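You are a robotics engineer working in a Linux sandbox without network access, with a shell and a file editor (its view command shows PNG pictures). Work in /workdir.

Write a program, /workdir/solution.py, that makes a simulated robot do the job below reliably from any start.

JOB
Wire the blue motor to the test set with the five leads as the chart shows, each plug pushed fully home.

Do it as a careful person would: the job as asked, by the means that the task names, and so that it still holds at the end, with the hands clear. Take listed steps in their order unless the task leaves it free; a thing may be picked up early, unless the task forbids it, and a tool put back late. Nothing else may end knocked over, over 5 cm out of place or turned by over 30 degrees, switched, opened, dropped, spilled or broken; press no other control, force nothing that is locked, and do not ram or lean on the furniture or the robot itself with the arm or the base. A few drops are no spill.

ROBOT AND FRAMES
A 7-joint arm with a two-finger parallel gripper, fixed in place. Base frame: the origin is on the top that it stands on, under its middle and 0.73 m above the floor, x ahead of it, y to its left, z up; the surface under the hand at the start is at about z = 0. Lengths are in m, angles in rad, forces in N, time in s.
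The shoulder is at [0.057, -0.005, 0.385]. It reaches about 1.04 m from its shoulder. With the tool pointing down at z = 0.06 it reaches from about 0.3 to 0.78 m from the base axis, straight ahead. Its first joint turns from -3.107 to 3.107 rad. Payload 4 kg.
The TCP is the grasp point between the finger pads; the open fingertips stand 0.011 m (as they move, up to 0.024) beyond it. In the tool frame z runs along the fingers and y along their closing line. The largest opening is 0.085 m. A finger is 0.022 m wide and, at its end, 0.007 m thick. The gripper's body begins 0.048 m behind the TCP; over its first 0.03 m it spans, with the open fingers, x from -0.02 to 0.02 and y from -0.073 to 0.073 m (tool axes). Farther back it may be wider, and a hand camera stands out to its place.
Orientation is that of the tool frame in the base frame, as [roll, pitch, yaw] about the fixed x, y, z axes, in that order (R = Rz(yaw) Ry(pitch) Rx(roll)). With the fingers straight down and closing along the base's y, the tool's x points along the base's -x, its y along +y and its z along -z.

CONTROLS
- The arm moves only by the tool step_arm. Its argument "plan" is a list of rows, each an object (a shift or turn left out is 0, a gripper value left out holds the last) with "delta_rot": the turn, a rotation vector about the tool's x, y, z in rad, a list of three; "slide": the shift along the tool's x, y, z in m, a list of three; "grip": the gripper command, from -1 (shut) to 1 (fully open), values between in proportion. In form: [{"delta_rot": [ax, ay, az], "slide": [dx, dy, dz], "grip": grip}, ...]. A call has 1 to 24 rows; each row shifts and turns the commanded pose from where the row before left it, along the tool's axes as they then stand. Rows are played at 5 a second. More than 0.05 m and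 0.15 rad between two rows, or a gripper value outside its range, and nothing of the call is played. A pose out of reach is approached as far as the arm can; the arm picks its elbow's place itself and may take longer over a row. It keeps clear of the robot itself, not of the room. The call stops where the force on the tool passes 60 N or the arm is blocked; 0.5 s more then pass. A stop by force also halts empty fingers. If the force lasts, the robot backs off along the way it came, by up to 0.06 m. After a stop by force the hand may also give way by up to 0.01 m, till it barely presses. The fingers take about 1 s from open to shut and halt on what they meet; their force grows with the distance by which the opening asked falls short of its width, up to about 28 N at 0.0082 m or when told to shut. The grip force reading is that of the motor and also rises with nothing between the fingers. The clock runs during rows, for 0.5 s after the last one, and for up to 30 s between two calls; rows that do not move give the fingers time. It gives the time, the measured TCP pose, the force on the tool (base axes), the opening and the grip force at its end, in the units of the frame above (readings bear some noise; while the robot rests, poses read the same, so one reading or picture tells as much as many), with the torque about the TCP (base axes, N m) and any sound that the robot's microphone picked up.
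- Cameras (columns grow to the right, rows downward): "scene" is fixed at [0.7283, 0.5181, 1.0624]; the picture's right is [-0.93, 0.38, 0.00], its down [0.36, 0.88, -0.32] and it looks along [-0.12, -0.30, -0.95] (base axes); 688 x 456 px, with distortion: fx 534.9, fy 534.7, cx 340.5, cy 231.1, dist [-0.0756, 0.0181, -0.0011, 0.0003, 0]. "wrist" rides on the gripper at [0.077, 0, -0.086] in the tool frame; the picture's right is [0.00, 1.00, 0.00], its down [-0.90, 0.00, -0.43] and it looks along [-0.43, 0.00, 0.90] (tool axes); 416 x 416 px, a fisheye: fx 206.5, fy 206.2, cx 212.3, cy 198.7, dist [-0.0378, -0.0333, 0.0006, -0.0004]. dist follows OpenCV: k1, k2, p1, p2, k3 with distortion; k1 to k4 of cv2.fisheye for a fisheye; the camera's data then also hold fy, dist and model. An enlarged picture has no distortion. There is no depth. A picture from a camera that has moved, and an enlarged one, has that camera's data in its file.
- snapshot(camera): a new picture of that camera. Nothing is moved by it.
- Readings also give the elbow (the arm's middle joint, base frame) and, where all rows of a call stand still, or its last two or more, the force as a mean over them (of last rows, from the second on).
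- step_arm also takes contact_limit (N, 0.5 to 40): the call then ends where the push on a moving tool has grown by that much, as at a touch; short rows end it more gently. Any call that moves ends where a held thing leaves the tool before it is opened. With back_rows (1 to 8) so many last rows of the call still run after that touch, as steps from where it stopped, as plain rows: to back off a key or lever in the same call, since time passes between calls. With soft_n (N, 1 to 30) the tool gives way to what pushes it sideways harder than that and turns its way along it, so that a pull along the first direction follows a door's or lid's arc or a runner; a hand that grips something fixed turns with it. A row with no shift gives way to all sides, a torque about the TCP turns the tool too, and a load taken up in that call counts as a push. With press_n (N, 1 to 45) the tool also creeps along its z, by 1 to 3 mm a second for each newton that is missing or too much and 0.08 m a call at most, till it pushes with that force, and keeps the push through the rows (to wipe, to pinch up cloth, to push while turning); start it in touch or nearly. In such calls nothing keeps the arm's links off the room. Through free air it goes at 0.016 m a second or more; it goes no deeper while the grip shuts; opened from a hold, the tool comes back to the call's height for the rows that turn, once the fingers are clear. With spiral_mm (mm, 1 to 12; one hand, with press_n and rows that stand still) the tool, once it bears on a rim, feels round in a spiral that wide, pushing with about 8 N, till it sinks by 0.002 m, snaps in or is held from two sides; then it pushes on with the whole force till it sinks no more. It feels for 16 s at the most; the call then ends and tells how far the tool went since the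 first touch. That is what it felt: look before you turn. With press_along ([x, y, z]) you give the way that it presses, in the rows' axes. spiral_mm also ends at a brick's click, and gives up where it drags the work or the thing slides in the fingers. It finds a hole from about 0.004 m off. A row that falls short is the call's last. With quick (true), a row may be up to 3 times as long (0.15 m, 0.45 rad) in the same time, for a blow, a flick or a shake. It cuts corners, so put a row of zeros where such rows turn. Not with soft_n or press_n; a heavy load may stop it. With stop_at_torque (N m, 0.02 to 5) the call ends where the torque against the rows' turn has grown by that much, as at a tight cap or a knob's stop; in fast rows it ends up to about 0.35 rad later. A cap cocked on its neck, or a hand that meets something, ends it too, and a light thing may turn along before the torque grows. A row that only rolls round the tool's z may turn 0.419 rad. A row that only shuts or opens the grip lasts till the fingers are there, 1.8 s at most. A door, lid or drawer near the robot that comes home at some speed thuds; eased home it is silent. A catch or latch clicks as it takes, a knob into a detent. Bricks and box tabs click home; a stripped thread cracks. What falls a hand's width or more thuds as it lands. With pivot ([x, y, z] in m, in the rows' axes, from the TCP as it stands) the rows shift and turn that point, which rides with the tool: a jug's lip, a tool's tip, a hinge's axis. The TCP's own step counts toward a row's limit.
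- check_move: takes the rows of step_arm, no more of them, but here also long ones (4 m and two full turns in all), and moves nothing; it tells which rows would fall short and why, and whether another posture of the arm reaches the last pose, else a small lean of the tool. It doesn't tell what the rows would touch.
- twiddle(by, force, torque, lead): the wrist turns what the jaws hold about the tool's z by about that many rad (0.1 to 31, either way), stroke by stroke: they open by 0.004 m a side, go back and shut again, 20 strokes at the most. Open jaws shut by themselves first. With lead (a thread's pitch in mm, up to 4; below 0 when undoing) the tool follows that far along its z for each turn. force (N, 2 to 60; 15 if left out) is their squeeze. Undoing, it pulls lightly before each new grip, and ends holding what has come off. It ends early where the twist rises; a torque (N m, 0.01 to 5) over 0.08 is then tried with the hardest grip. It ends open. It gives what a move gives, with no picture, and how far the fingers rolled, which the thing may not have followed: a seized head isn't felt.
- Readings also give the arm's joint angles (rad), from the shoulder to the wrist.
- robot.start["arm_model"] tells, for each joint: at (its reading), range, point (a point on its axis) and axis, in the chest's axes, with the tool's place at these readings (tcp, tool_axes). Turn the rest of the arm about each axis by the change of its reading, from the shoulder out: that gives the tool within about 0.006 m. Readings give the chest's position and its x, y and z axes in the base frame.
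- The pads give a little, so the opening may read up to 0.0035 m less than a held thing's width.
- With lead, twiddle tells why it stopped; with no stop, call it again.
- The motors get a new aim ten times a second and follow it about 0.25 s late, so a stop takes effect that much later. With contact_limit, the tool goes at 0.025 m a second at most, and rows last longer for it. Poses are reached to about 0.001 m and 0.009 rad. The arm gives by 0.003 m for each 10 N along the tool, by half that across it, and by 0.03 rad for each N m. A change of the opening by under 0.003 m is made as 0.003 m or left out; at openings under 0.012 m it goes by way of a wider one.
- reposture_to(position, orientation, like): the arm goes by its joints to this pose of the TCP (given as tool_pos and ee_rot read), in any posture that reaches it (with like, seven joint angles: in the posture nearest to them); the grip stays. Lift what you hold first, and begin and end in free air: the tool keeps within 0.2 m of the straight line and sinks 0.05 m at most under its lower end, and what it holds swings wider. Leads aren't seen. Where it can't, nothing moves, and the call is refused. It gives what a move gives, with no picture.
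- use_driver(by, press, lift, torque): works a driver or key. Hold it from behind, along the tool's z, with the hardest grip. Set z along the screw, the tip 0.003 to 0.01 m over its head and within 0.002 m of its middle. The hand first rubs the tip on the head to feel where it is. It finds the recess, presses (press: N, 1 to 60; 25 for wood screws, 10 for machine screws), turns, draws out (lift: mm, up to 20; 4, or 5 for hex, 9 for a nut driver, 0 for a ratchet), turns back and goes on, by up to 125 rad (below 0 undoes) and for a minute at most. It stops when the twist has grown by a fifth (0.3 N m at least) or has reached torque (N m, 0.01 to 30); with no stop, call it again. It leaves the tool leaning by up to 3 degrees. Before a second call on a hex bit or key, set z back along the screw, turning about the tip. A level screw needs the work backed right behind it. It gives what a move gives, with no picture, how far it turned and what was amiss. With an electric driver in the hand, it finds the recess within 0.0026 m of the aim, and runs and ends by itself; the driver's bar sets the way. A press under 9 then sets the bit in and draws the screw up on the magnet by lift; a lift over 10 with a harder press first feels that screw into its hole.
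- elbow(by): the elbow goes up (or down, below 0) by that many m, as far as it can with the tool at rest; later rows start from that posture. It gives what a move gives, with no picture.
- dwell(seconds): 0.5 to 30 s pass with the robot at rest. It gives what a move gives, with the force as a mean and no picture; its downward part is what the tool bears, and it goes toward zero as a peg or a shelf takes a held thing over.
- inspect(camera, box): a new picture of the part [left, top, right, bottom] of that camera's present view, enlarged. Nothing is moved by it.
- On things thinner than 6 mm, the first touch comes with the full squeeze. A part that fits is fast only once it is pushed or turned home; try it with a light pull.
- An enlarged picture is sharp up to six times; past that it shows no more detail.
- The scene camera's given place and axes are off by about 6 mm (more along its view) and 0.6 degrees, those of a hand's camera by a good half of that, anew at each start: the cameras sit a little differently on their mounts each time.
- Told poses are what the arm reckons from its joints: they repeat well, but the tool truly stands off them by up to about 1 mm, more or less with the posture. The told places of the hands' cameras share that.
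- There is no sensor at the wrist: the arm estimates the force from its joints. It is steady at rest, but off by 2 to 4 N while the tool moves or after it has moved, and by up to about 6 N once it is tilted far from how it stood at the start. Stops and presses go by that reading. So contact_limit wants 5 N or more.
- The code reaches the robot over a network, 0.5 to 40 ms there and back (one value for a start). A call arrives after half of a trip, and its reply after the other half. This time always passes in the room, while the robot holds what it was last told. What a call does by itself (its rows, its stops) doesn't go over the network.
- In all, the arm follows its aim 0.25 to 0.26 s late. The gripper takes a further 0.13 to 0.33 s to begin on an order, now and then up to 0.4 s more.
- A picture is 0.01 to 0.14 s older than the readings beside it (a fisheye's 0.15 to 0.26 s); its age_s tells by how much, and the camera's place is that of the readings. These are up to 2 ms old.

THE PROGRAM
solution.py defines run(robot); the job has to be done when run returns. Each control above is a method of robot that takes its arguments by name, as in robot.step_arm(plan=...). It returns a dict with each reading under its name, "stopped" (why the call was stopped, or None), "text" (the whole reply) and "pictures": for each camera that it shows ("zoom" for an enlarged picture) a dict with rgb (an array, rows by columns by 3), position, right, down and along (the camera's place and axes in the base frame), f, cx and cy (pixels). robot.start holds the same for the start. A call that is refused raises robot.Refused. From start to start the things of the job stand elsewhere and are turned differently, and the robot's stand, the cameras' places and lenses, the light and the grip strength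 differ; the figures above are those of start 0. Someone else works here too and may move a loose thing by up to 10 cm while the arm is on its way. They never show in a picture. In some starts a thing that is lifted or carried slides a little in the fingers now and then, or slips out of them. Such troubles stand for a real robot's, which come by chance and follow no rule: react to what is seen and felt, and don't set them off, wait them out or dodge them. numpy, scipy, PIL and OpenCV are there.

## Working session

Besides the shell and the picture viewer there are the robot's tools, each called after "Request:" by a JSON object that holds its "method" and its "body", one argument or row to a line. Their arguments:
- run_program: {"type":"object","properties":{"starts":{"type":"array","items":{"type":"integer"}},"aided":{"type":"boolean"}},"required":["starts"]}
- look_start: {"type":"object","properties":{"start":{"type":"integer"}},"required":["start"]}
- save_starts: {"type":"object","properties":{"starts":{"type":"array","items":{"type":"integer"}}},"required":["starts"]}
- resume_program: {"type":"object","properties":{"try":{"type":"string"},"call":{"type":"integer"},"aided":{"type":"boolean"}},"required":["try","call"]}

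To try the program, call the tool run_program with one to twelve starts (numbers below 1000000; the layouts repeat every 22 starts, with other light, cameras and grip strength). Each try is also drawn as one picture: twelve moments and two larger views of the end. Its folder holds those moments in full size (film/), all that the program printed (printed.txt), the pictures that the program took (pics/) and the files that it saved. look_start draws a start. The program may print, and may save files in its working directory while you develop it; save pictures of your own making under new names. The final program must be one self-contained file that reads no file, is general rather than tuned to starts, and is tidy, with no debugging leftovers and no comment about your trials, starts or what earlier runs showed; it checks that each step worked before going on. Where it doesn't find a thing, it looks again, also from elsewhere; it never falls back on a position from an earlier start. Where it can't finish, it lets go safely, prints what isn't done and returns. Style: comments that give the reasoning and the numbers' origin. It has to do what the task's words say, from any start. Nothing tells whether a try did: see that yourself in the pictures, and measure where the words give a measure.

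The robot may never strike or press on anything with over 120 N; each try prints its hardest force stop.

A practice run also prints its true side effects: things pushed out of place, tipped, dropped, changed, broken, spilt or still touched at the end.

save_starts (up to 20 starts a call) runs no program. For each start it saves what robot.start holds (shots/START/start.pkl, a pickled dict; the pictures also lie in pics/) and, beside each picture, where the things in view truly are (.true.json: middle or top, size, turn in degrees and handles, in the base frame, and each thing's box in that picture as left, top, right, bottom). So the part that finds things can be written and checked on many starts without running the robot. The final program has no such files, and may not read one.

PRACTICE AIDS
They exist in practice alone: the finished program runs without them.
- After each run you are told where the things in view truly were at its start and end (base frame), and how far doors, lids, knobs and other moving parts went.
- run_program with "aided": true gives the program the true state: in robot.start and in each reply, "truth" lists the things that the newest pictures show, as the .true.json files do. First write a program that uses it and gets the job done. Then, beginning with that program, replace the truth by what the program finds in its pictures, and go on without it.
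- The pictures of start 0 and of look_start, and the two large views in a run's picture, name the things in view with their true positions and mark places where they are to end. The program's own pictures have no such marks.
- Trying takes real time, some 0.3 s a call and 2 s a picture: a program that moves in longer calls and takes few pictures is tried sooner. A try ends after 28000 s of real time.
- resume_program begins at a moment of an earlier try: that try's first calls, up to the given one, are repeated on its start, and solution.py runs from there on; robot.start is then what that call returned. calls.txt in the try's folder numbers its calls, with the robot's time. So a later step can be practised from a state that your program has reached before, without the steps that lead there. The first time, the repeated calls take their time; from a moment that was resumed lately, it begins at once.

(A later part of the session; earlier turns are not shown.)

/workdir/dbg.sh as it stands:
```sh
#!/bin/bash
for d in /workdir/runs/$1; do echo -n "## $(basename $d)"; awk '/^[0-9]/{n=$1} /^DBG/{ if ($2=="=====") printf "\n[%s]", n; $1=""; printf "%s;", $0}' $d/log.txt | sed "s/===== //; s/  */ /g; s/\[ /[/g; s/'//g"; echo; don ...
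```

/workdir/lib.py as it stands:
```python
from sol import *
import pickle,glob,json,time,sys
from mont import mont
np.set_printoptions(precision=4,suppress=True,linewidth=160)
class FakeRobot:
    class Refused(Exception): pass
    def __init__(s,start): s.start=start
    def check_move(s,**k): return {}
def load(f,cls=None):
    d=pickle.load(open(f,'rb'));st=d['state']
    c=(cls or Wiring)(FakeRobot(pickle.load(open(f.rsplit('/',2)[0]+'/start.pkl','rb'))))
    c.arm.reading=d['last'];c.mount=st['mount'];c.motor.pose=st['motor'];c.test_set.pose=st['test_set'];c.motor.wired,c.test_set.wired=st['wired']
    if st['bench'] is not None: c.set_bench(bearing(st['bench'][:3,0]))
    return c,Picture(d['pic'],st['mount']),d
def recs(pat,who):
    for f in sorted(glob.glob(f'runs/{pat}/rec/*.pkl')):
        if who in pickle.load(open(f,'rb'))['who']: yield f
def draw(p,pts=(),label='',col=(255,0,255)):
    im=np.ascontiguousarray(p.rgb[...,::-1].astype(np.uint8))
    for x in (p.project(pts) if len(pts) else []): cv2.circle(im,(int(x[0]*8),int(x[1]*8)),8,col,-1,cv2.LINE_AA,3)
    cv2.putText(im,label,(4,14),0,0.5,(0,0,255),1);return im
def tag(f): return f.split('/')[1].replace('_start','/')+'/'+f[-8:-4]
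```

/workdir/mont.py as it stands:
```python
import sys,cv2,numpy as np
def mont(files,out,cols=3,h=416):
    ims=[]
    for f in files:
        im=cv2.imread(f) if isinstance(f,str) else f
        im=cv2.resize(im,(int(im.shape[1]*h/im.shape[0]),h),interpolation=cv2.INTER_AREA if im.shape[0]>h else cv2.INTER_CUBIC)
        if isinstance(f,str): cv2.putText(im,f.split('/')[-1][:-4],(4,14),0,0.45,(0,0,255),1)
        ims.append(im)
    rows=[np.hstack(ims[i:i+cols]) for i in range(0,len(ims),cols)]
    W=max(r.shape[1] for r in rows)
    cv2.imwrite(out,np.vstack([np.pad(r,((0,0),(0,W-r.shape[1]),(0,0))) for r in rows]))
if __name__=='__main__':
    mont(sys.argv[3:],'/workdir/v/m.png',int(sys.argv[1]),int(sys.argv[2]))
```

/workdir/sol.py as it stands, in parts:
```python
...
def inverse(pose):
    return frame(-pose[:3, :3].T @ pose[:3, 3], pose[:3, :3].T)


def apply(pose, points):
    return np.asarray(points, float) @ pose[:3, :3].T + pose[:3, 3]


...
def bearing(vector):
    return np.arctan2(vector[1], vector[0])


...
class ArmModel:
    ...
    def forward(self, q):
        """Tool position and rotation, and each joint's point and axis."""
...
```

Request:
{"method": "run_program", "body": {
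  "starts": [0,20,5],
  "aided": true
}}

```text
start 0: the program ran to its end; ended at 934 s after 677 calls; force stops 0; side effects: te yellow lead a on the floor; te yellow lead b on the floor; picture: runs/014_start0/film.png
truly, at the start (base frame, m): red test lead middle [0.563, 0.268, 0.002]; red plug middle [0.873, 0.281, 0.006], turned 30.0 degrees; red plug middle [0.254, 0.255, 0.006], turned 52.0 degrees; black test lead middle [0.631, 0.202, 0.003]; black plug middle [0.939, 0.188, 0.006], turned 84.0 degrees; black plug middle [0.326, 0.225, 0.006], turned -75.0 degrees; yellow test lead middle [0.492, 0.32, 0.002]; yellow plug middle [0.801, 0.315, 0.006], turned 62.0 degrees; yellow plug middle [0.182, 0.325, 0.006], turned 51.0 degrees; blue test lead middle [0.461, 0.215, 0.002]; blue plug middle [0.765, 0.227, 0.006], turned 109.0 degrees; blue plug middle [0.155, 0.202, 0.006], turned 93.0 degrees; green test lead middle [0.488, 0.289, 0.002]; green plug middle [0.796, 0.298, 0.006], turned 91.0 degrees; green plug middle [0.179, 0.295, 0.006], turned 80.0 degrees; blue motor middle [0.384, 0.061, 0.069], turned 164.0 degrees
truly, at the end (base frame, m): red test lead middle [0.553, 0.141, 0.107]; red plug middle [0.74, 0.116, 0.081], turned 139.0 degrees; red plug middle [0.416, 0.034, 0.149], turned -106.0 degrees; black test lead middle [0.51, 0.157, 0.102]; black plug middle [0.701, 0.11, 0.081], turned 54.0 degrees; black plug middle [0.371, 0.085, 0.149], turned -16.0 degrees; yellow test lead middle [0.582, 0.34, -0.722]; yellow plug middle [0.514, 0.351, -0.724], turned -147.0 degrees; yellow plug middle [0.476, 0.501, -0.723], turned 125.0 degrees; blue test lead middle [0.495, 0.153, 0.089]; blue plug middle [0.621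, 0.098, 0.081], turned 98.0 degrees; blue plug middle [0.379, 0.045, 0.149], turned -106.0 degrees; green test lead middle [0.456, 0.243, 0.061]; green plug middle [0.521, 0.388, -0.164], turned 146.0 degrees; green plug middle [0.343, 0.056, 0.149], turned -102.0 degrees; motor test set middle [0.667, 0.066, 0.035], turned -172.0 degrees

start 20: the program ran to its end; ended at 742 s after 523 calls; force stops 0; side effects: none; picture: runs/014_start20/film.png
truly, at the start (base frame, m): red test lead middle [0.538, 0.395, 0.002]; red plug middle [0.847, 0.388, 0.006], turned 48.0 degrees; red plug middle [0.229, 0.403, 0.006], turned 38.0 degrees; black test lead middle [0.476, 0.339, 0.002]; black plug middle [0.785, 0.346, 0.006], turned 62.0 degrees; black plug middle [0.166, 0.333, 0.006], turned 72.0 degrees; yellow test lead middle [0.527, 0.44, 0.004]; yellow plug middle [0.834, 0.427, 0.006], turned 83.0 degrees; yellow plug middle [0.222, 0.473, 0.007], turned 172.0 degrees; blue test lead middle [0.386, 0.363, 0.002]; blue plug middle [0.696, 0.372, 0.006], turned 60.0 degrees; blue plug middle [0.077, 0.352, 0.006], turned 78.0 degrees; green test lead middle [0.419, 0.458, 0.002]; green plug middle [0.723, 0.453, 0.006], turned 29.0 degrees; green plug middle [0.112, 0.454, 0.006], turned 90.0 degrees; wiring chart middle [0.606, -0.018, 0.133], turned 173.0 degrees
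truly, at the end (base frame, m): red test lead middle [0.513, 0.306, 0.109]; red plug middle [0.68, 0.273, 0.081], turned 52.0 degrees; red plug middle [0.369, 0.198, 0.149], turned -73.0 degrees; black test lead middle [0.487, 0.29, 0.11]; black plug middle [0.64, 0.269, 0.081], turned 96.0 degrees; black plug middle [0.318, 0.242, 0.149], turned 172.0 degrees; yellow test lead middle [0.477, 0.307, 0.094]; yellow plug middle [0.6, 0.266, 0.081], turned 6.0 degrees; yellow plug middle [0.355, 0.237, 0.149], turned -75.0 degrees; blue test lead middle [0.502, 0.35, 0.069]; blue plug middle [0.697, 0.38, 0.007], turned 100.0 degrees; blue plug middle [0.56, 0.262, 0.081], turned -84.0 degrees; green test lead middle [0.468, 0.183, 0.157]; green plug middle [0.521, 0.258, 0.081], turned 95.0 degrees; green plug middle [0.294, 0.209, 0.149], turned -74.0 degrees; motor test set middle [0.604, 0.228, 0.035], turned -174.0 degrees

start 5: the program ran to its end; ended at 809 s after 649 calls; force stops 0; side effects: te green lead a on the floor; te green lead b on the floor; picture: runs/014_start5/film.png
truly, at the start (base frame, m): red test lead middle [0.601, -0.034, 0.003]; red plug middle [0.81, -0.262, 0.006], turned -60.0 degrees; red plug middle [0.395, 0.198, 0.007], turned 127.0 degrees; black test lead middle [0.489, -0.033, 0.003]; black plug middle [0.718, -0.24, 0.006], turned 42.0 degrees; black plug middle [0.263, 0.178, 0.006], turned -126.0 degrees; yellow test lead middle [0.672, -0.024, 0.002]; yellow plug middle [0.869, -0.263, 0.006], turned 22.0 degrees; yellow plug middle [0.474, 0.213, 0.006], turned -4.0 degrees; blue test lead middle [0.581, -0.128, 0.002]; blue plug middle [0.769, -0.365, 0.006], turned -73.0 degrees; blue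 plug middle [0.407, 0.115, 0.006], turned 44.0 degrees; green test lead middle [0.546, 0.054, 0.002]; green plug middle [0.788, -0.139, 0.007], turned 145.0 degrees; green plug middle [0.312, 0.255, 0.006], turned 39.0 degrees; blue motor middle [0.344, -0.05, 0.069], turned 144.0 degrees
truly, at the end (base frame, m): red test lead middle [0.526, -0.13, 0.099]; red plug middle [0.616, -0.291, 0.081], turned -7.0 degrees; red plug middle [0.365, -0.087, 0.149], turned -102.0 degrees; black test lead middle [0.504, -0.111, 0.115]; black plug middle [0.591, -0.259, 0.081], turned -71.0 degrees; black plug middle [0.34, -0.024, 0.149], turned -102.0 degrees; yellow test lead middle [0.592, -0.024, 0.046]; yellow plug middle [0.566, -0.228, 0.081], turned 14.0 degrees; yellow plug middle [0.463, 0.223, 0.006], turned -133.0 degrees; blue test lead middle [0.483, -0.115, 0.086]; blue plug middle [0.691, -0.273, 0.006], turned -139.0 degrees; blue plug middle [0.334, -0.064, 0.149], turned -34.0 degrees; green test lead middle [0.446, 0.289, -0.725]; green plug middle [0.225, 0.461, -0.724], turned -149.0 degrees; motor test set middle [0.536, -0.251, 0.035], turned 128.0 degrees; wiring chart middle [0.484, -0.484, 0.133], turned 134.0 degrees
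```

```bash
cd /workdir && ./dbg.sh '014*'
```

```text
## 014_start0
[53] yellow motor; rings [U1, Z2, Z1, U2] [-1.2 0.9 0.3]; over [0.3 0.3 0.6]; home -90.0 [-0.1 -0.5 0.5];
[85] black motor; rough [0.015, 0.018, 0.0, 0.0, 0.0, 0.004] [0.0109 0.0195 -0. ];
[108] black motor; rings [Z2, E] [1.5 -1.3 1.6]; over [0.3 0.4 -0.3]; home 0.0 [1.1 -0.4 1.4];
[140] red motor; rings [U1, Z2, E] [-1.5 1. -1.3]; over [-0.2 0.3 -0.2]; home -90.0 [2.5 -0.7 2.6];
[172] blue motor; rings [Z2, E] [0.1 0.1 -0.2]; over [-0.3 0.2 0.1]; home -90.0 [0.6 -0.7 1.3];
[208] green motor; rough [0.015, 0.018, 0.0, 0.0, 0.0, 0.004] [0.0114 0.0295 -0. ];
[229] green motor; rough [0.015, 0.018, 0.0, 0.0, 0.0, 0.004] [-0.0023 -0.0499 -0. ];
[250] green motor; rings [E] [-0.2 -0.6 0.3]; over [3. 0.6 -0.2]; TROUBLE the plug didnt snap home;
[285] green motor; rings [E] [0.2 -0.8 -0.1]; over [0.1 -0. -0.2]; home -90.0 [1.8 -0.6 3.3];
[313] green test set; rough [0.023, 0.018, 0.349, 0.0, 0.0, 0.004] [-0.0376 0.0518 0. ];
[336] green test set; rough [0.015, 0.018, 0.349, 0.0, 0.0, 0.004] [-0.039 0.0218 0. ];
[360] green test set; TROUBLE no loose green plug is to be seen;
[387] green test set; TROUBLE no loose green plug is to be seen;
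[413] blue test set; rings [CAP, N2, PE] [-0.3 -0.2 -0.1]; over [-0.4 0.3 0.4]; home -90.0 [0.4 -0.9 -0.4];
[442] yellow test set; rough [0.015, 0.018, 0.0, 0.0, 0.0, 0.004] [0.0281 -0.0414 0. ];
[468] yellow test set; rough [0.015, 0.018, 0.0, 0.0, 0.0, 0.004] [0.0081 -0.0404 0. ]; TROUBLE the arm stopped: stopped in row 3: the held thing left the tool; the commanded pose is now the measured one;
[499] yellow test set; rough [0.015, 0.018, 0.0, 0.0, 0.0, 0.004] [0.0019 0.04 0. ];
[527] yellow test set; TROUBLE no loose yellow plug is to be seen;
[553] black test set; rough [0.015, 0.018, 0.349, -0.244, 0.0, 0.001] [-0.0186 0.0309 0. ];
[573] black test set; rings [L, N1, CAP] [0.2 0.2 0.4]; over [-1. 0.2 0.9]; home -90.0 [0.3 -0.6 -1.1];
[605] red test set; rings [L, CAP] [-0.1 -0.5 -0.2]; over [0.7 0.1 0.5]; TROUBLE the plug didnt snap home;
[642] red test set; rings [L, CAP] [-0. 0.1 -0. ]; over [-0.3 0.4 0.8]; home -90.0 [0.3 -0.9 -0.3];
[677] END 8 real 1175;
## 014_start20
[52] yellow motor; rings [U1, Z2, Z1, U2] [-0.1 -0.1 -0.3]; over [-0.5 0. 1.3]; home -65.0 [-0.9 -0.3 -0.4];
[82] black motor; rough [0.015, 0.018, 0.0, 0.0, 0.0, 0.004] [-0.01 0.06 -0. ];
[106] black motor; rings [U1, Z2, E, U2] [-0.1 0.2 0.6]; over [-0.2 -0.2 -0.6]; home 180.0 [0.2 0.1 0.6];
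[138] red motor; rings [U1, Z2, E] [0.3 -0.5 -0.6]; over [1.3 0.1 0.4]; home -65.0 [-0.6 -0.3 0.3];
[167] blue motor; rough [0.015, 0.018, 0.0, 0.0, 0.0, 0.004] [0.01 0.02 -0. ];
[195] blue motor; rough [0.015, 0.018, 0.0, 0.0, 0.0, 0.004] [0.01 0.02 -0. ];
[221] blue motor; rough [0.015, 0.018, 0.0, 0.0, 0.0, 0.004] [0.01 0.02 -0. ];
[247] blue motor; rough [0.015, 0.018, 0.0, 0.0, 0.0, 0.004] [0.01 -0.02 -0. ];
[272] green motor; rings [Z2, E] [-0.1 -0.1 0.1]; over [0.3 0.2 0.8]; home -65.0 [-0.8 -0.2 -0.1];
[303] green test set; rings [N1, CAP, N2, PE] [-0.5 0.1 -0.6]; over [-0.2 0.3 1.1]; home -90.0 [-0.9 -0.5 -0.7];
[333] blue test set; rings [L, N1, CAP, N2] [0. 0.1 -0. ]; over [0.1 0. 0.5]; home -90.0 [-0.1 -0.5 -0.5];
[374] yellow test set; rough [0.007, 0.018, 0.698, 0.0, 0.0, 0.004] [-0. 0.02 0. ];
[396] yellow test set; rings [L, N1, CAP] [0.2 -0.2 0.4]; over [-0.2 0. -0.9]; home -90.0 [0.8 -0.3 0.5];
[431] black test set; rough [0.015, 0.018, 0.349, 0.0, 0.0, 0.004] [-0.0201 0.08 0. ];
[454] black test set; rings [L, N1] [0.1 -0.4 -0.1]; over [-0.5 -0.2 -0.7]; home -90.0 [0.5 -0.3 0.9];
[488] red test set; rings [L] [-0.1 -0. 0.3]; over [-0.4 -0.1 0. ]; home -90.0 [0.2 -0.6 0.2];
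[523] END 9 real 802;
## 014_start5
[64] yellow motor; rough [0.015, 0.018, 0.0, 0.0, 0.0, 0.004] [-0.0069 -0.0213 -0. ];
[84] yellow motor; rough [0.015, 0.018, 0.0, 0.0, 0.0, 0.004] [0.0212 0.0072 -0. ];
[108] yellow motor; rough [0.015, 0.018, 0.0, 0.0, 0.0, 0.004] [-0.014 -0.0142 -0. ];
[132] yellow motor; rough [0.015, 0.018, 0.0, 0.0, 0.0, 0.004] [0.0212 0.0072 -0. ];
[153] black motor; rings [U1, Z2, Z1, U2] [-0. -0.4 -0. ]; over [-0.4 0.2 -0.3]; home -65.0 [0.6 -0.3 0.1];
[183] red motor; rough [0.015, 0.018, 0.0, 0.0, 0.0, 0.004] [0.0211 0.0214 -0. ];
[207] red motor; rings [U1, Z2, Z1] [-0.1 0.1 -0.2]; over [-0.3 0.5 -1. ]; home -65.0 [0.5 -0.4 0.5];
[240] blue motor; rings [E, Z1] [-0. -0.1 0.1]; over [0.2 0.3 0.4]; home 0.0 [-0.2 0.1 -0.9];
[269] green motor; rough [0.015, 0.018, 0.0, 0.0, 0.0, 0.004] [-0.021 -0.0355 -0. ];
[297] green motor; rough [0.015, 0.018, 0.0, 0.0, 0.0, 0.004] [0.0211 0.0214 -0. ];
[324] green motor; rough [0.015, 0.018, 0.0, 0.0, 0.0, 0.004] [-0.021 -0.0355 -0. ];
[349] green motor; rough [0.015, 0.018, 0.0, 0.0, 0.0, 0.004] [0.0211 0.0214 -0. ];
[370] green test set; rough [0.015, 0.018, 0.349, 0.0, 0.0, 0.004] [0.0211 0.0214 0. ];
[392] green test set; rough [0.015, 0.018, 0.349, 0.0, 0.0, 0.004] [0.0211 0.0214 0. ];
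[415] green test set; TROUBLE no loose green plug is to be seen;
[443] green test set; TROUBLE no loose green plug is to be seen;
[468] blue test set; TROUBLE there is no way to get at the blue plug;
[474] blue test set; TROUBLE there is no way to get at the blue plug;
[480] blue test set; TROUBLE there is no way to get at the blue plug;
[486] blue test set; TROUBLE there is no way to get at the blue plug;
[492] yellow test set; rings [N1, CAP, N2] [-0.1 0.3 -0. ]; over [-0.9 -0. -0.5]; home -115.0 [0.7 -0.3 0.3];
[530] black test set; rough [0.015, 0.018, 0.0, 0.0, 0.0, 0.004] [0.042 0.0568 0. ];
[581] black test set; rings [L, N1, N2, PE] [0.1 -0.2 0.1]; over [-0.1 -0.3 -0.5]; home -65.0 [0.9 -0.4 -0.2];
[613] red test set; rings [L, N2] [-0. -0.2 0.2]; over [-0.4 -0.3 -0.6]; home -90.0 [0.6 -0. 0.5];
[649] END 6 real 836;
```

```bash
cd /workdir && cat > ov.py <<'EOF'
from lib import *
# usage: ov.py run who cols height [from to]
run,who,cols,h=sys.argv[1:5];lo,hi=(int(x) for x in (sys.argv[5:7] or (0,9999)))
ims=[]
for f in sorted(glob.glob(f'runs/{run}/rec/*.pkl')):
    if not lo<=int(f[-8:-4])<=hi: continue
    d=pickle.load(open(f,'rb'))
    if not any(w in d['who'] for w in who.split(',')): continue
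    im=np.ascontiguousarray(d['pic']['rgb'][...,::-1])
    if 'model' in d['pic']: im=np.ascontiguousarray(im[30:290,82:342])
    im=cv2.resize(im,(int(h),int(h)),interpolation=cv2.INTER_AREA if im.shape[0]>int(h) else cv2.INTER_CUBIC)
    cv2.putText(im,f[-8:-4]+' '+d['who'].split('/')[-2][:12],(4,14),0,0.5,(0,0,255),1);ims.append(im)
mont(ims,'v/m.png',int(cols),int(h))
EOF
python3 ov.py 014_start0 overlook/snap 6 300 200 560; grep -B12 "didn't snap" runs/014_start0/log.txt | grep -E "push_home|TROUBLE" | cut -c1-330
```

```text
277 step t 393.8 p [0.3361, 0.0389, 0.1863] F [-1.0, 0.2, -1.4] gap 0.0129 q [-1.2, 0.8, -0.7, 2.4, 2.5, -0.4, 2.5] e/push_home/attempt/<genexpr>/play ['stopped in row 5: the force on the tool changed by as much as was asked; the com']
278 step t 410.9 p [0.3416, 0.0379, 0.1819] F [-0.2, 4.8, 5.1] gap 0.0129 q [-1.1, 0.8, -0.7, 2.4, 2.5, -0.4, 2.5] work/wire/push_home/play ['the tool went since the first touch: [0.0057, -0.0007, -0.0044]']
279 step t 414.6 p [0.3435, 0.0323, 0.166] F [2.4, -1.1, 0.2] gap 0.0129 q [-1.1, 0.8, -0.6, 2.4, 2.4, -0.4, 2.6] e/push_home/attempt/<genexpr>/play ['the upper arm leant on something, up to 80 N', 'hardest press of base, trunk or arm so far: 79 N', 'stops so far: 1', 'stopped in row 12: the arm was blocked (upper arm on somethi
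DBG TROUBLE the plug didn't snap home
635 step t 873.4 p [0.743, 0.0992, 0.1127] F [-4.3, 2.3, 4.0] gap 0.0129 q [-0.1, 1.5, 0.3, 0.4, -1.0, 1.6, -1.1] e/push_home/attempt/<genexpr>/play ['hardest press of base, trunk or arm so far: 79 N', 'stops so far: 1']
636 step t 876.5 p [0.744, 0.0979, 0.1049] F [-10.3, -0.5, 23.1] gap 0.0131 q [-0.1, 1.5, 0.3, 0.4, -1.0, 1.6, -1.1] e/push_home/attempt/<genexpr>/play ['hardest press of base, trunk or arm so far: 79 N', 'stops so far: 1']
DBG TROUBLE the plug didn't snap home
```

View /workdir/v/m.png

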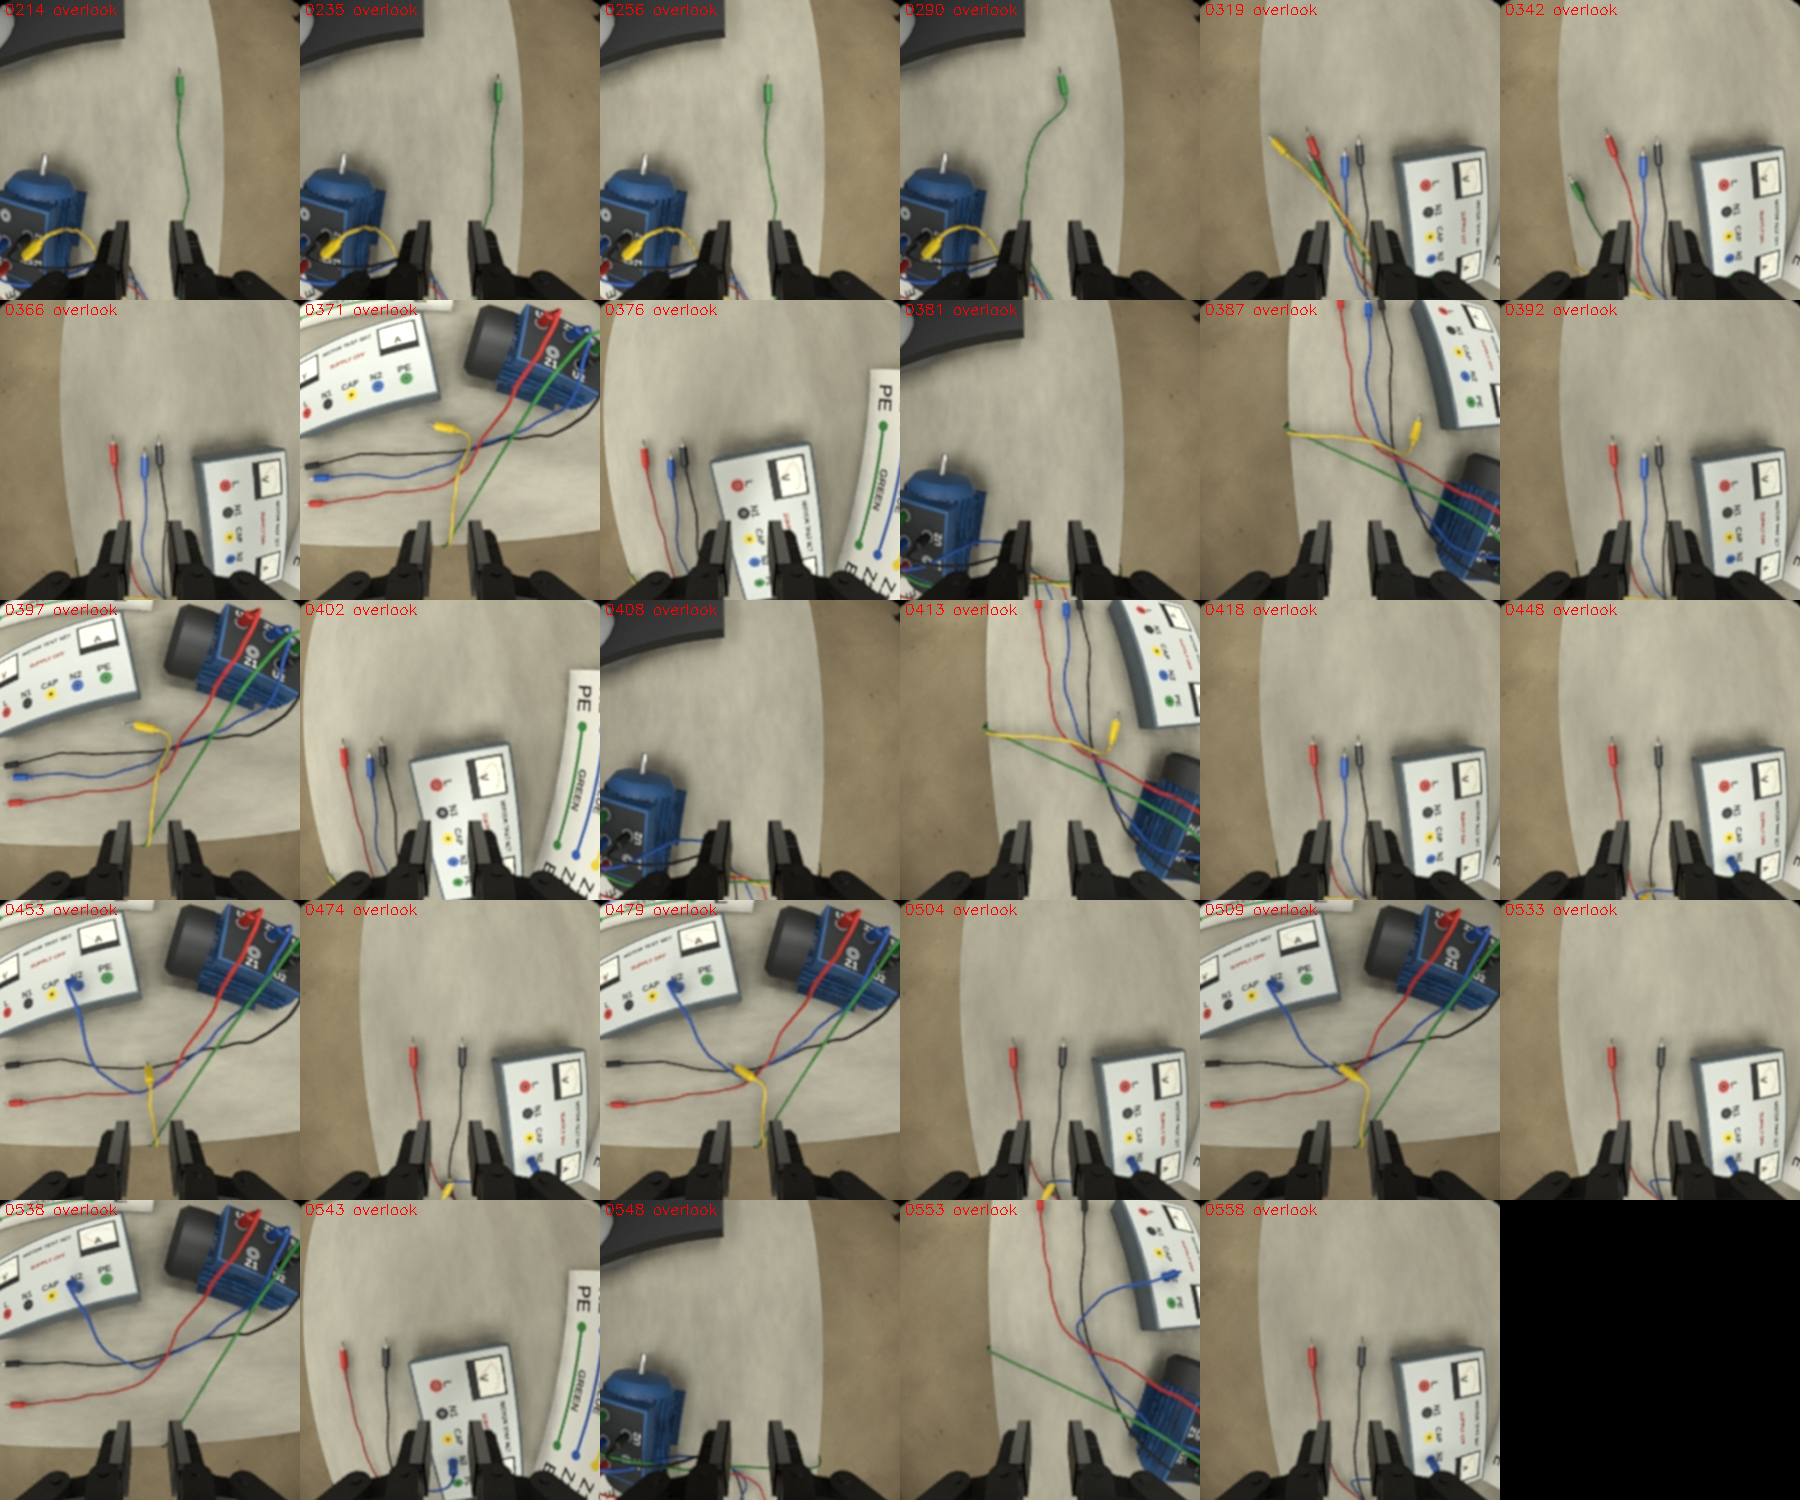

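```bash
cd /workdir && awk '$1>=305 && $1<=362 && ($2=="step"||$2=="repo")' runs/014_start0/log.txt | sed "s/'hardest press[^']*', 'stops so far: 1'//; s/\/attempt\/<genexpr>\/play//" | cut -c1-210; grep -E "^279 " runs/014_start0/log.txt | cut -c150-500; cat > t.py <<'EOF'
from lib import *
c,p,d=load('runs/014_start0/rec/0290.pkl')
q=np.array([[-1.1,0.8,-0.6,2.4,2.4,-0.4,2.6]]);P=c.arm.model.forward(q)[2][0];print(P,apply(inverse(c.bench),P),np.degrees(bearing(c.bench[:3,0])))
for f in sorted(glob.glob('runs/014_start0/rec/*.pkl')):
    n=int(f[-8:-4])
    if 270<n<372:
        d=pickle.load(open(f,'rb'));print(n,d['last']['elbow'],[(t['centre']) for t in d['truth'] if t['name']=='yellow plug'])
EOF
python3 t.py
```

```text
307 step t 466.7 p [0.3359, 0.0383, 0.1885] F [-1.1, 0.7, -2.8] gap 0.0136 q [-0.2, 0.7, 0.6, 2.5, -1.2, 1.1, 0.1] tle_at/move []
308 step t 468.4 p [0.3366, 0.0381, 0.1792] F [-1.7, -0.3, 4.8] gap 0.0136 q [-0.2, 0.7, 0.6, 2.5, -1.2, 1.1, 0.1] e/push_home []
309 step t 471.7 p [0.337, 0.0388, 0.1654] F [1.4, 2.1, -3.2] gap 0.0131 q [-0.2, 0.8, 0.6, 2.5, -1.3, 1.1, 0.2] e/push_home ['heard: snap', , 'stopped in row 12: the force on the tool changed by as much as was
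310 step t 472.9 p [0.336, 0.0373, 0.1664] F [0.2, 2.7, 0.4] gap 0.0221 q [-0.2, 0.8, 0.6, 2.5, -1.3, 1.1, 0.1] work/wire/open_to/play []
311 step t 473.8 p [0.3285, 0.0116, 0.1963] F [-0.4, 0.2, -2.6] gap 0.0221 q [-0.3, 0.7, 0.7, 2.4, -1.1, 1.1, 0.0] work/wire []
314 step t 475.8 p [0.3285, 0.0119, 0.2759] F [0.3, 0.5, -2.2] gap 0.0221 q [-0.2, 0.4, 0.7, 2.4, -0.9, 1.2, -0.3] /go_to/rise []
316 step t 479.7 p [0.756, 0.2179, 0.2808] F [0.5, 2.3, -1.5] gap 0.0221 q [0.5, 1.1, 0.5, 0.6, -0.4, 1.4, -0.2] travel/move []
317 step t 480.4 p [0.7553, 0.2195, 0.2812] F [0.7, -1.0, -2.0] gap 0.0221 q [0.5, 1.1, 0.5, 0.6, -0.4, 1.4, -0.2] /go_to/move []
322 step t 484.3 p [0.7497, 0.2672, 0.2763] F [-1.3, -0.5, -1.8] gap 0.0221 q [0.5, 0.9, 0.4, 0.9, -0.4, 1.0, 0.2] travel/move []
323 step t 485.7 p [0.7504, 0.2677, 0.2767] F [-1.8, -0.8, -1.2] gap 0.04 q [0.5, 0.9, 0.4, 0.9, -0.4, 1.0, 0.2] re/move_aside/pick_up/open_to/play []
324 step t 487.6 p [0.7503, 0.2676, 0.0761] F [-1.6, -0.8, -1.5] gap 0.04 q [0.5, 1.2, 0.3, 1.1, -0.5, 0.6, 0.3] ick_up/move []
327 step t 489.9 p [0.7502, 0.2676, 0.0758] F [-1.8, -0.9, -0.8] gap 0.0179 q [0.5, 1.2, 0.3, 1.1, -0.5, 0.6, 0.3] re/move_aside/pick_up/open_to/play []
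328 step t 490.9 p [0.751, 0.2679, 0.0476] F [-0.3, 0.0, -1.6] gap 0.0179 q [0.5, 1.2, 0.3, 1.1, -0.4, 0.6, 0.3] tle_at/move []
329 step t 491.6 p [0.7497, 0.2683, 0.0464] F [-1.9, 0.0, -1.6] gap 0.0179 q [0.5, 1.2, 0.3, 1.1, -0.5, 0.6, 0.3] tle_at/move []
330 step t 492.4 p [0.7506, 0.2677, 0.0465] F [1.1, 0.2, -1.2] gap 0.0179 q [0.5, 1.2, 0.3, 1.1, -0.5, 0.6, 0.3] tle_at/move []
331 step t 493.7 p [0.7507, 0.2681, 0.0311] F [-1.1, -0.5, -0.2] gap 0.0179 q [0.5, 1.2, 0.3, 1.1, -0.5, 0.6, 0.3] ide/pick_up []
332 step t 494.8 p [0.7506, 0.2681, 0.0311] F [-1.1, -0.4, -0.1] gap 0.0129 q [0.5, 1.2, 0.3, 1.1, -0.5, 0.6, 0.3] re/move_aside/pick_up/open_to/play []
333 step t 496.9 p [0.7107, 0.3288, 0.0406] F [-0.6, -1.6, -0.8] gap 0.0129 q [0.8, 1.3, 0.6, 1.0, -0.5, 0.7, -0.3] /carry/move []
334 step t 497.9 p [0.7113, 0.3296, 0.0315] F [-1.3, -1.5, -0.4] gap 0.0129 q [0.8, 1.3, 0.6, 1.0, -0.5, 0.6, -0.3] de/put_down []
335 step t 499.0 p [0.7114, 0.3295, 0.0317] F [-1.3, -1.4, -0.3] gap 0.02 q [0.8, 1.3, 0.6, 1.0, -0.5, 0.6, -0.3] e/move_aside/put_down/open_to/play []
336 step t 500.0 p [0.7109, 0.329, 0.0622] F [-1.6, 0.0, -0.8] gap 0.02 q [0.8, 1.2, 0.6, 1.1, -0.5, 0.7, -0.3] de/put_down []
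337 step t 501.9 p [0.7106, 0.3282, 0.2767] F [-1.7, -0.1, -1.7] gap 0.02 q [0.8, 1.0, 0.7, 0.9, -0.4, 1.1, -0.4] /go_to/rise []
339 step t 503.8 p [0.756, 0.2196, 0.28] F [-2.5, 0.7, 0.4] gap 0.02 q [0.5, 1.1, 0.6, 0.6, -0.5, 1.4, -0.2] travel/move []
340 step t 505.4 p [0.7552, 0.218, 0.2819] F [0.1, -1.8, -1.7] gap 0.02 q [0.5, 1.1, 0.6, 0.6, -0.5, 1.4, -0.2] /go_to/move []
345 step t 509.1 p [0.7261, 0.3373, 0.276] F [-1.1, -1.5, -1.4] gap 0.02 q [0.7, 1.0, 0.5, 0.9, -0.5, 1.0, 0.1] travel/move []
346 step t 510.4 p [0.7259, 0.3377, 0.2759] F [-3.2, -0.6, -2.2] gap 0.04 q [0.7, 1.0, 0.5, 0.9, -0.5, 1.0, 0.1] re/move_aside/pick_up/open_to/play []
347 step t 512.3 p [0.7262, 0.3373, 0.0755] F [1.0, 0.0, -2.4] gap 0.04 q [0.7, 1.2, 0.4, 1.0, -0.6, 0.7, 0.2] ick_up/move []
350 step t 514.9 p [0.7263, 0.3375, 0.0759] F [0.7, 0.2, -2.3] gap 0.0179 q [0.7, 1.2, 0.4, 1.0, -0.6, 0.7, 0.2] re/move_aside/pick_up/open_to/play []
351 step t 515.8 p [0.7279, 0.3389, 0.0469] F [-1.8, 0.2, -1.8] gap 0.0179 q [0.7, 1.2, 0.4, 1.0, -0.6, 0.6, 0.2] tle_at/move []
352 step t 516.5 p [0.726, 0.3383, 0.0466] F [-0.3, -0.9, -2.0] gap 0.0179 q [0.7, 1.2, 0.4, 1.0, -0.6, 0.6, 0.2] tle_at/move []
353 step t 517.3 p [0.727, 0.3376, 0.0469] F [-0.6, -0.9, -1.4] gap 0.0179 q [0.7, 1.2, 0.4, 1.0, -0.6, 0.6, 0.2] tle_at/move []
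354 step t 518.3 p [0.7273, 0.3387, 0.0461] F [-2.1, 2.9, -0.5] gap 0.0179 q [0.7, 1.2, 0.4, 1.0, -0.6, 0.6, 0.2] tle_at/move []
355 step t 519.6 p [0.7272, 0.3394, 0.031] F [-0.4, 1.8, -1.5] gap 0.0179 q [0.6, 1.3, 0.4, 1.0, -0.6, 0.6, 0.2] ide/pick_up []
356 step t 520.8 p [0.7268, 0.3384, 0.031] F [-1.5, -0.6, -0.6] gap 0.0129 q [0.6, 1.3, 0.4, 1.0, -0.6, 0.6, 0.2] re/move_aside/pick_up/open_to/play []
357 step t 522.9 p [0.6862, 0.3664, 0.0408] F [-2.3, 1.5, -0.5] gap 0.0129 q [0.9, 1.3, 0.7, 1.1, -0.6, 0.7, -0.4] /carry/move []
358 step t 523.8 p [0.6866, 0.3657, 0.0317] F [-2.5, -0.4, -1.7] gap 0.0129 q [0.9, 1.3, 0.7, 1.0, -0.6, 0.7, -0.4] de/put_down []
359 step t 525.0 p [0.6864, 0.3661, 0.0319] F [-2.5, -0.2, -1.4] gap 0.02 q [0.9, 1.3, 0.7, 1.0, -0.6, 0.7, -0.4] e/move_aside/put_down/open_to/play []
360 step t 525.9 p [0.6864, 0.3658, 0.0618] F [0.5, -0.4, -2.2] gap 0.02 q [0.9, 1.3, 0.7, 1.1, -0.6, 0.7, -0.4] de/put_down []
361 step t 527.6 p [0.6871, 0.365, 0.2765] F [-2.0, 0.9, -4.4] gap 0.02 q [0.9, 1.0, 0.8, 0.9, -0.5, 1.1, -0.4] /go_to/rise ['heard: thud', ]
['the upper arm leant on something, up to 80 N', 'hardest press of base, trunk or arm so far: 79 N', 'stops so far: 1', 'stopped in row 12: the arm was blocked (upper arm on something outside); the com']
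[[ 0.0601  0.0001  0.2566]
 [ 0.0553 -0.0024  0.3849]
 [ 0.1181 -0.1397  0.5316]
 [ 0.1901 -0.2696  0.6806]
 [ 0.2512 -0.2028  0.4927]
 [ 0.2803 -0.1713  0.3959]
 [ 0.3096 -0.0636  0.2711]] [[-0.6024 -0.0952  0.2566]
 [-0.6071 -0.0979  0.3849]
 [-0.5379 -0.2322  0.5316]
 [-0.46   -0.3585  0.6806]
 [-0.402  -0.289   0.4927]
 [-0.3744 -0.2561  0.3959]
 [-0.3502 -0.1472  0.2711]] -2.6817197631989287
274 [0.1301, -0.1979, 0.7501] [[0.804, 0.335, 0.006], [0.39, 0.086, 0.145]]
275 [0.1301, -0.1979, 0.7501] [[0.804, 0.335, 0.006], [0.39, 0.086, 0.145]]
290 [0.1278, 0.1699, 0.7642] [[0.804, 0.335, 0.006], [0.391, 0.086, 0.145]]
291 [0.1278, 0.1699, 0.7642] [[0.804, 0.335, 0.006], [0.391, 0.086, 0.145]]
297 [0.2129, 0.3771, 0.4932] [[0.804, 0.335, 0.006], [0.391, 0.086, 0.145]]
305 [0.251, -0.0289, 0.7589] [[0.804, 0.335, 0.006], [0.391, 0.086, 0.145]]
306 [0.251, -0.0289, 0.7589] [[0.804, 0.335, 0.006], [0.391, 0.086, 0.145]]
313 [0.3092, -0.0729, 0.716] [[0.804, 0.335, 0.006], [0.391, 0.086, 0.145]]
319 [0.392, 0.1559, 0.592] [[0.804, 0.335, 0.006], [0.391, 0.086, 0.145]]
320 [0.392, 0.1559, 0.592] [[0.804, 0.335, 0.006], [0.391, 0.086, 0.145]]
326 [0.4027, 0.1781, 0.5521] [[0.804, 0.335, 0.006], [0.391, 0.086, 0.145]]
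342 [0.39, 0.163, 0.5879] [[0.585, 0.392, -0.221], [0.396, 0.089, 0.144]]
343 [0.39, 0.163, 0.5879] [[0.585, 0.392, -0.221], [0.396, 0.089, 0.144]]
349 [0.3729, 0.235, 0.54] [[0.585, 0.392, -0.221], [0.396, 0.089, 0.144]]
366 [0.3891, 0.1702, 0.5851] [[0.537, 0.38, -0.368], [0.541, 0.161, 0.007]]
371 [0.2292, 0.285, 0.6442] [[0.538, 0.379, -0.368], [0.541, 0.161, 0.007]]
```

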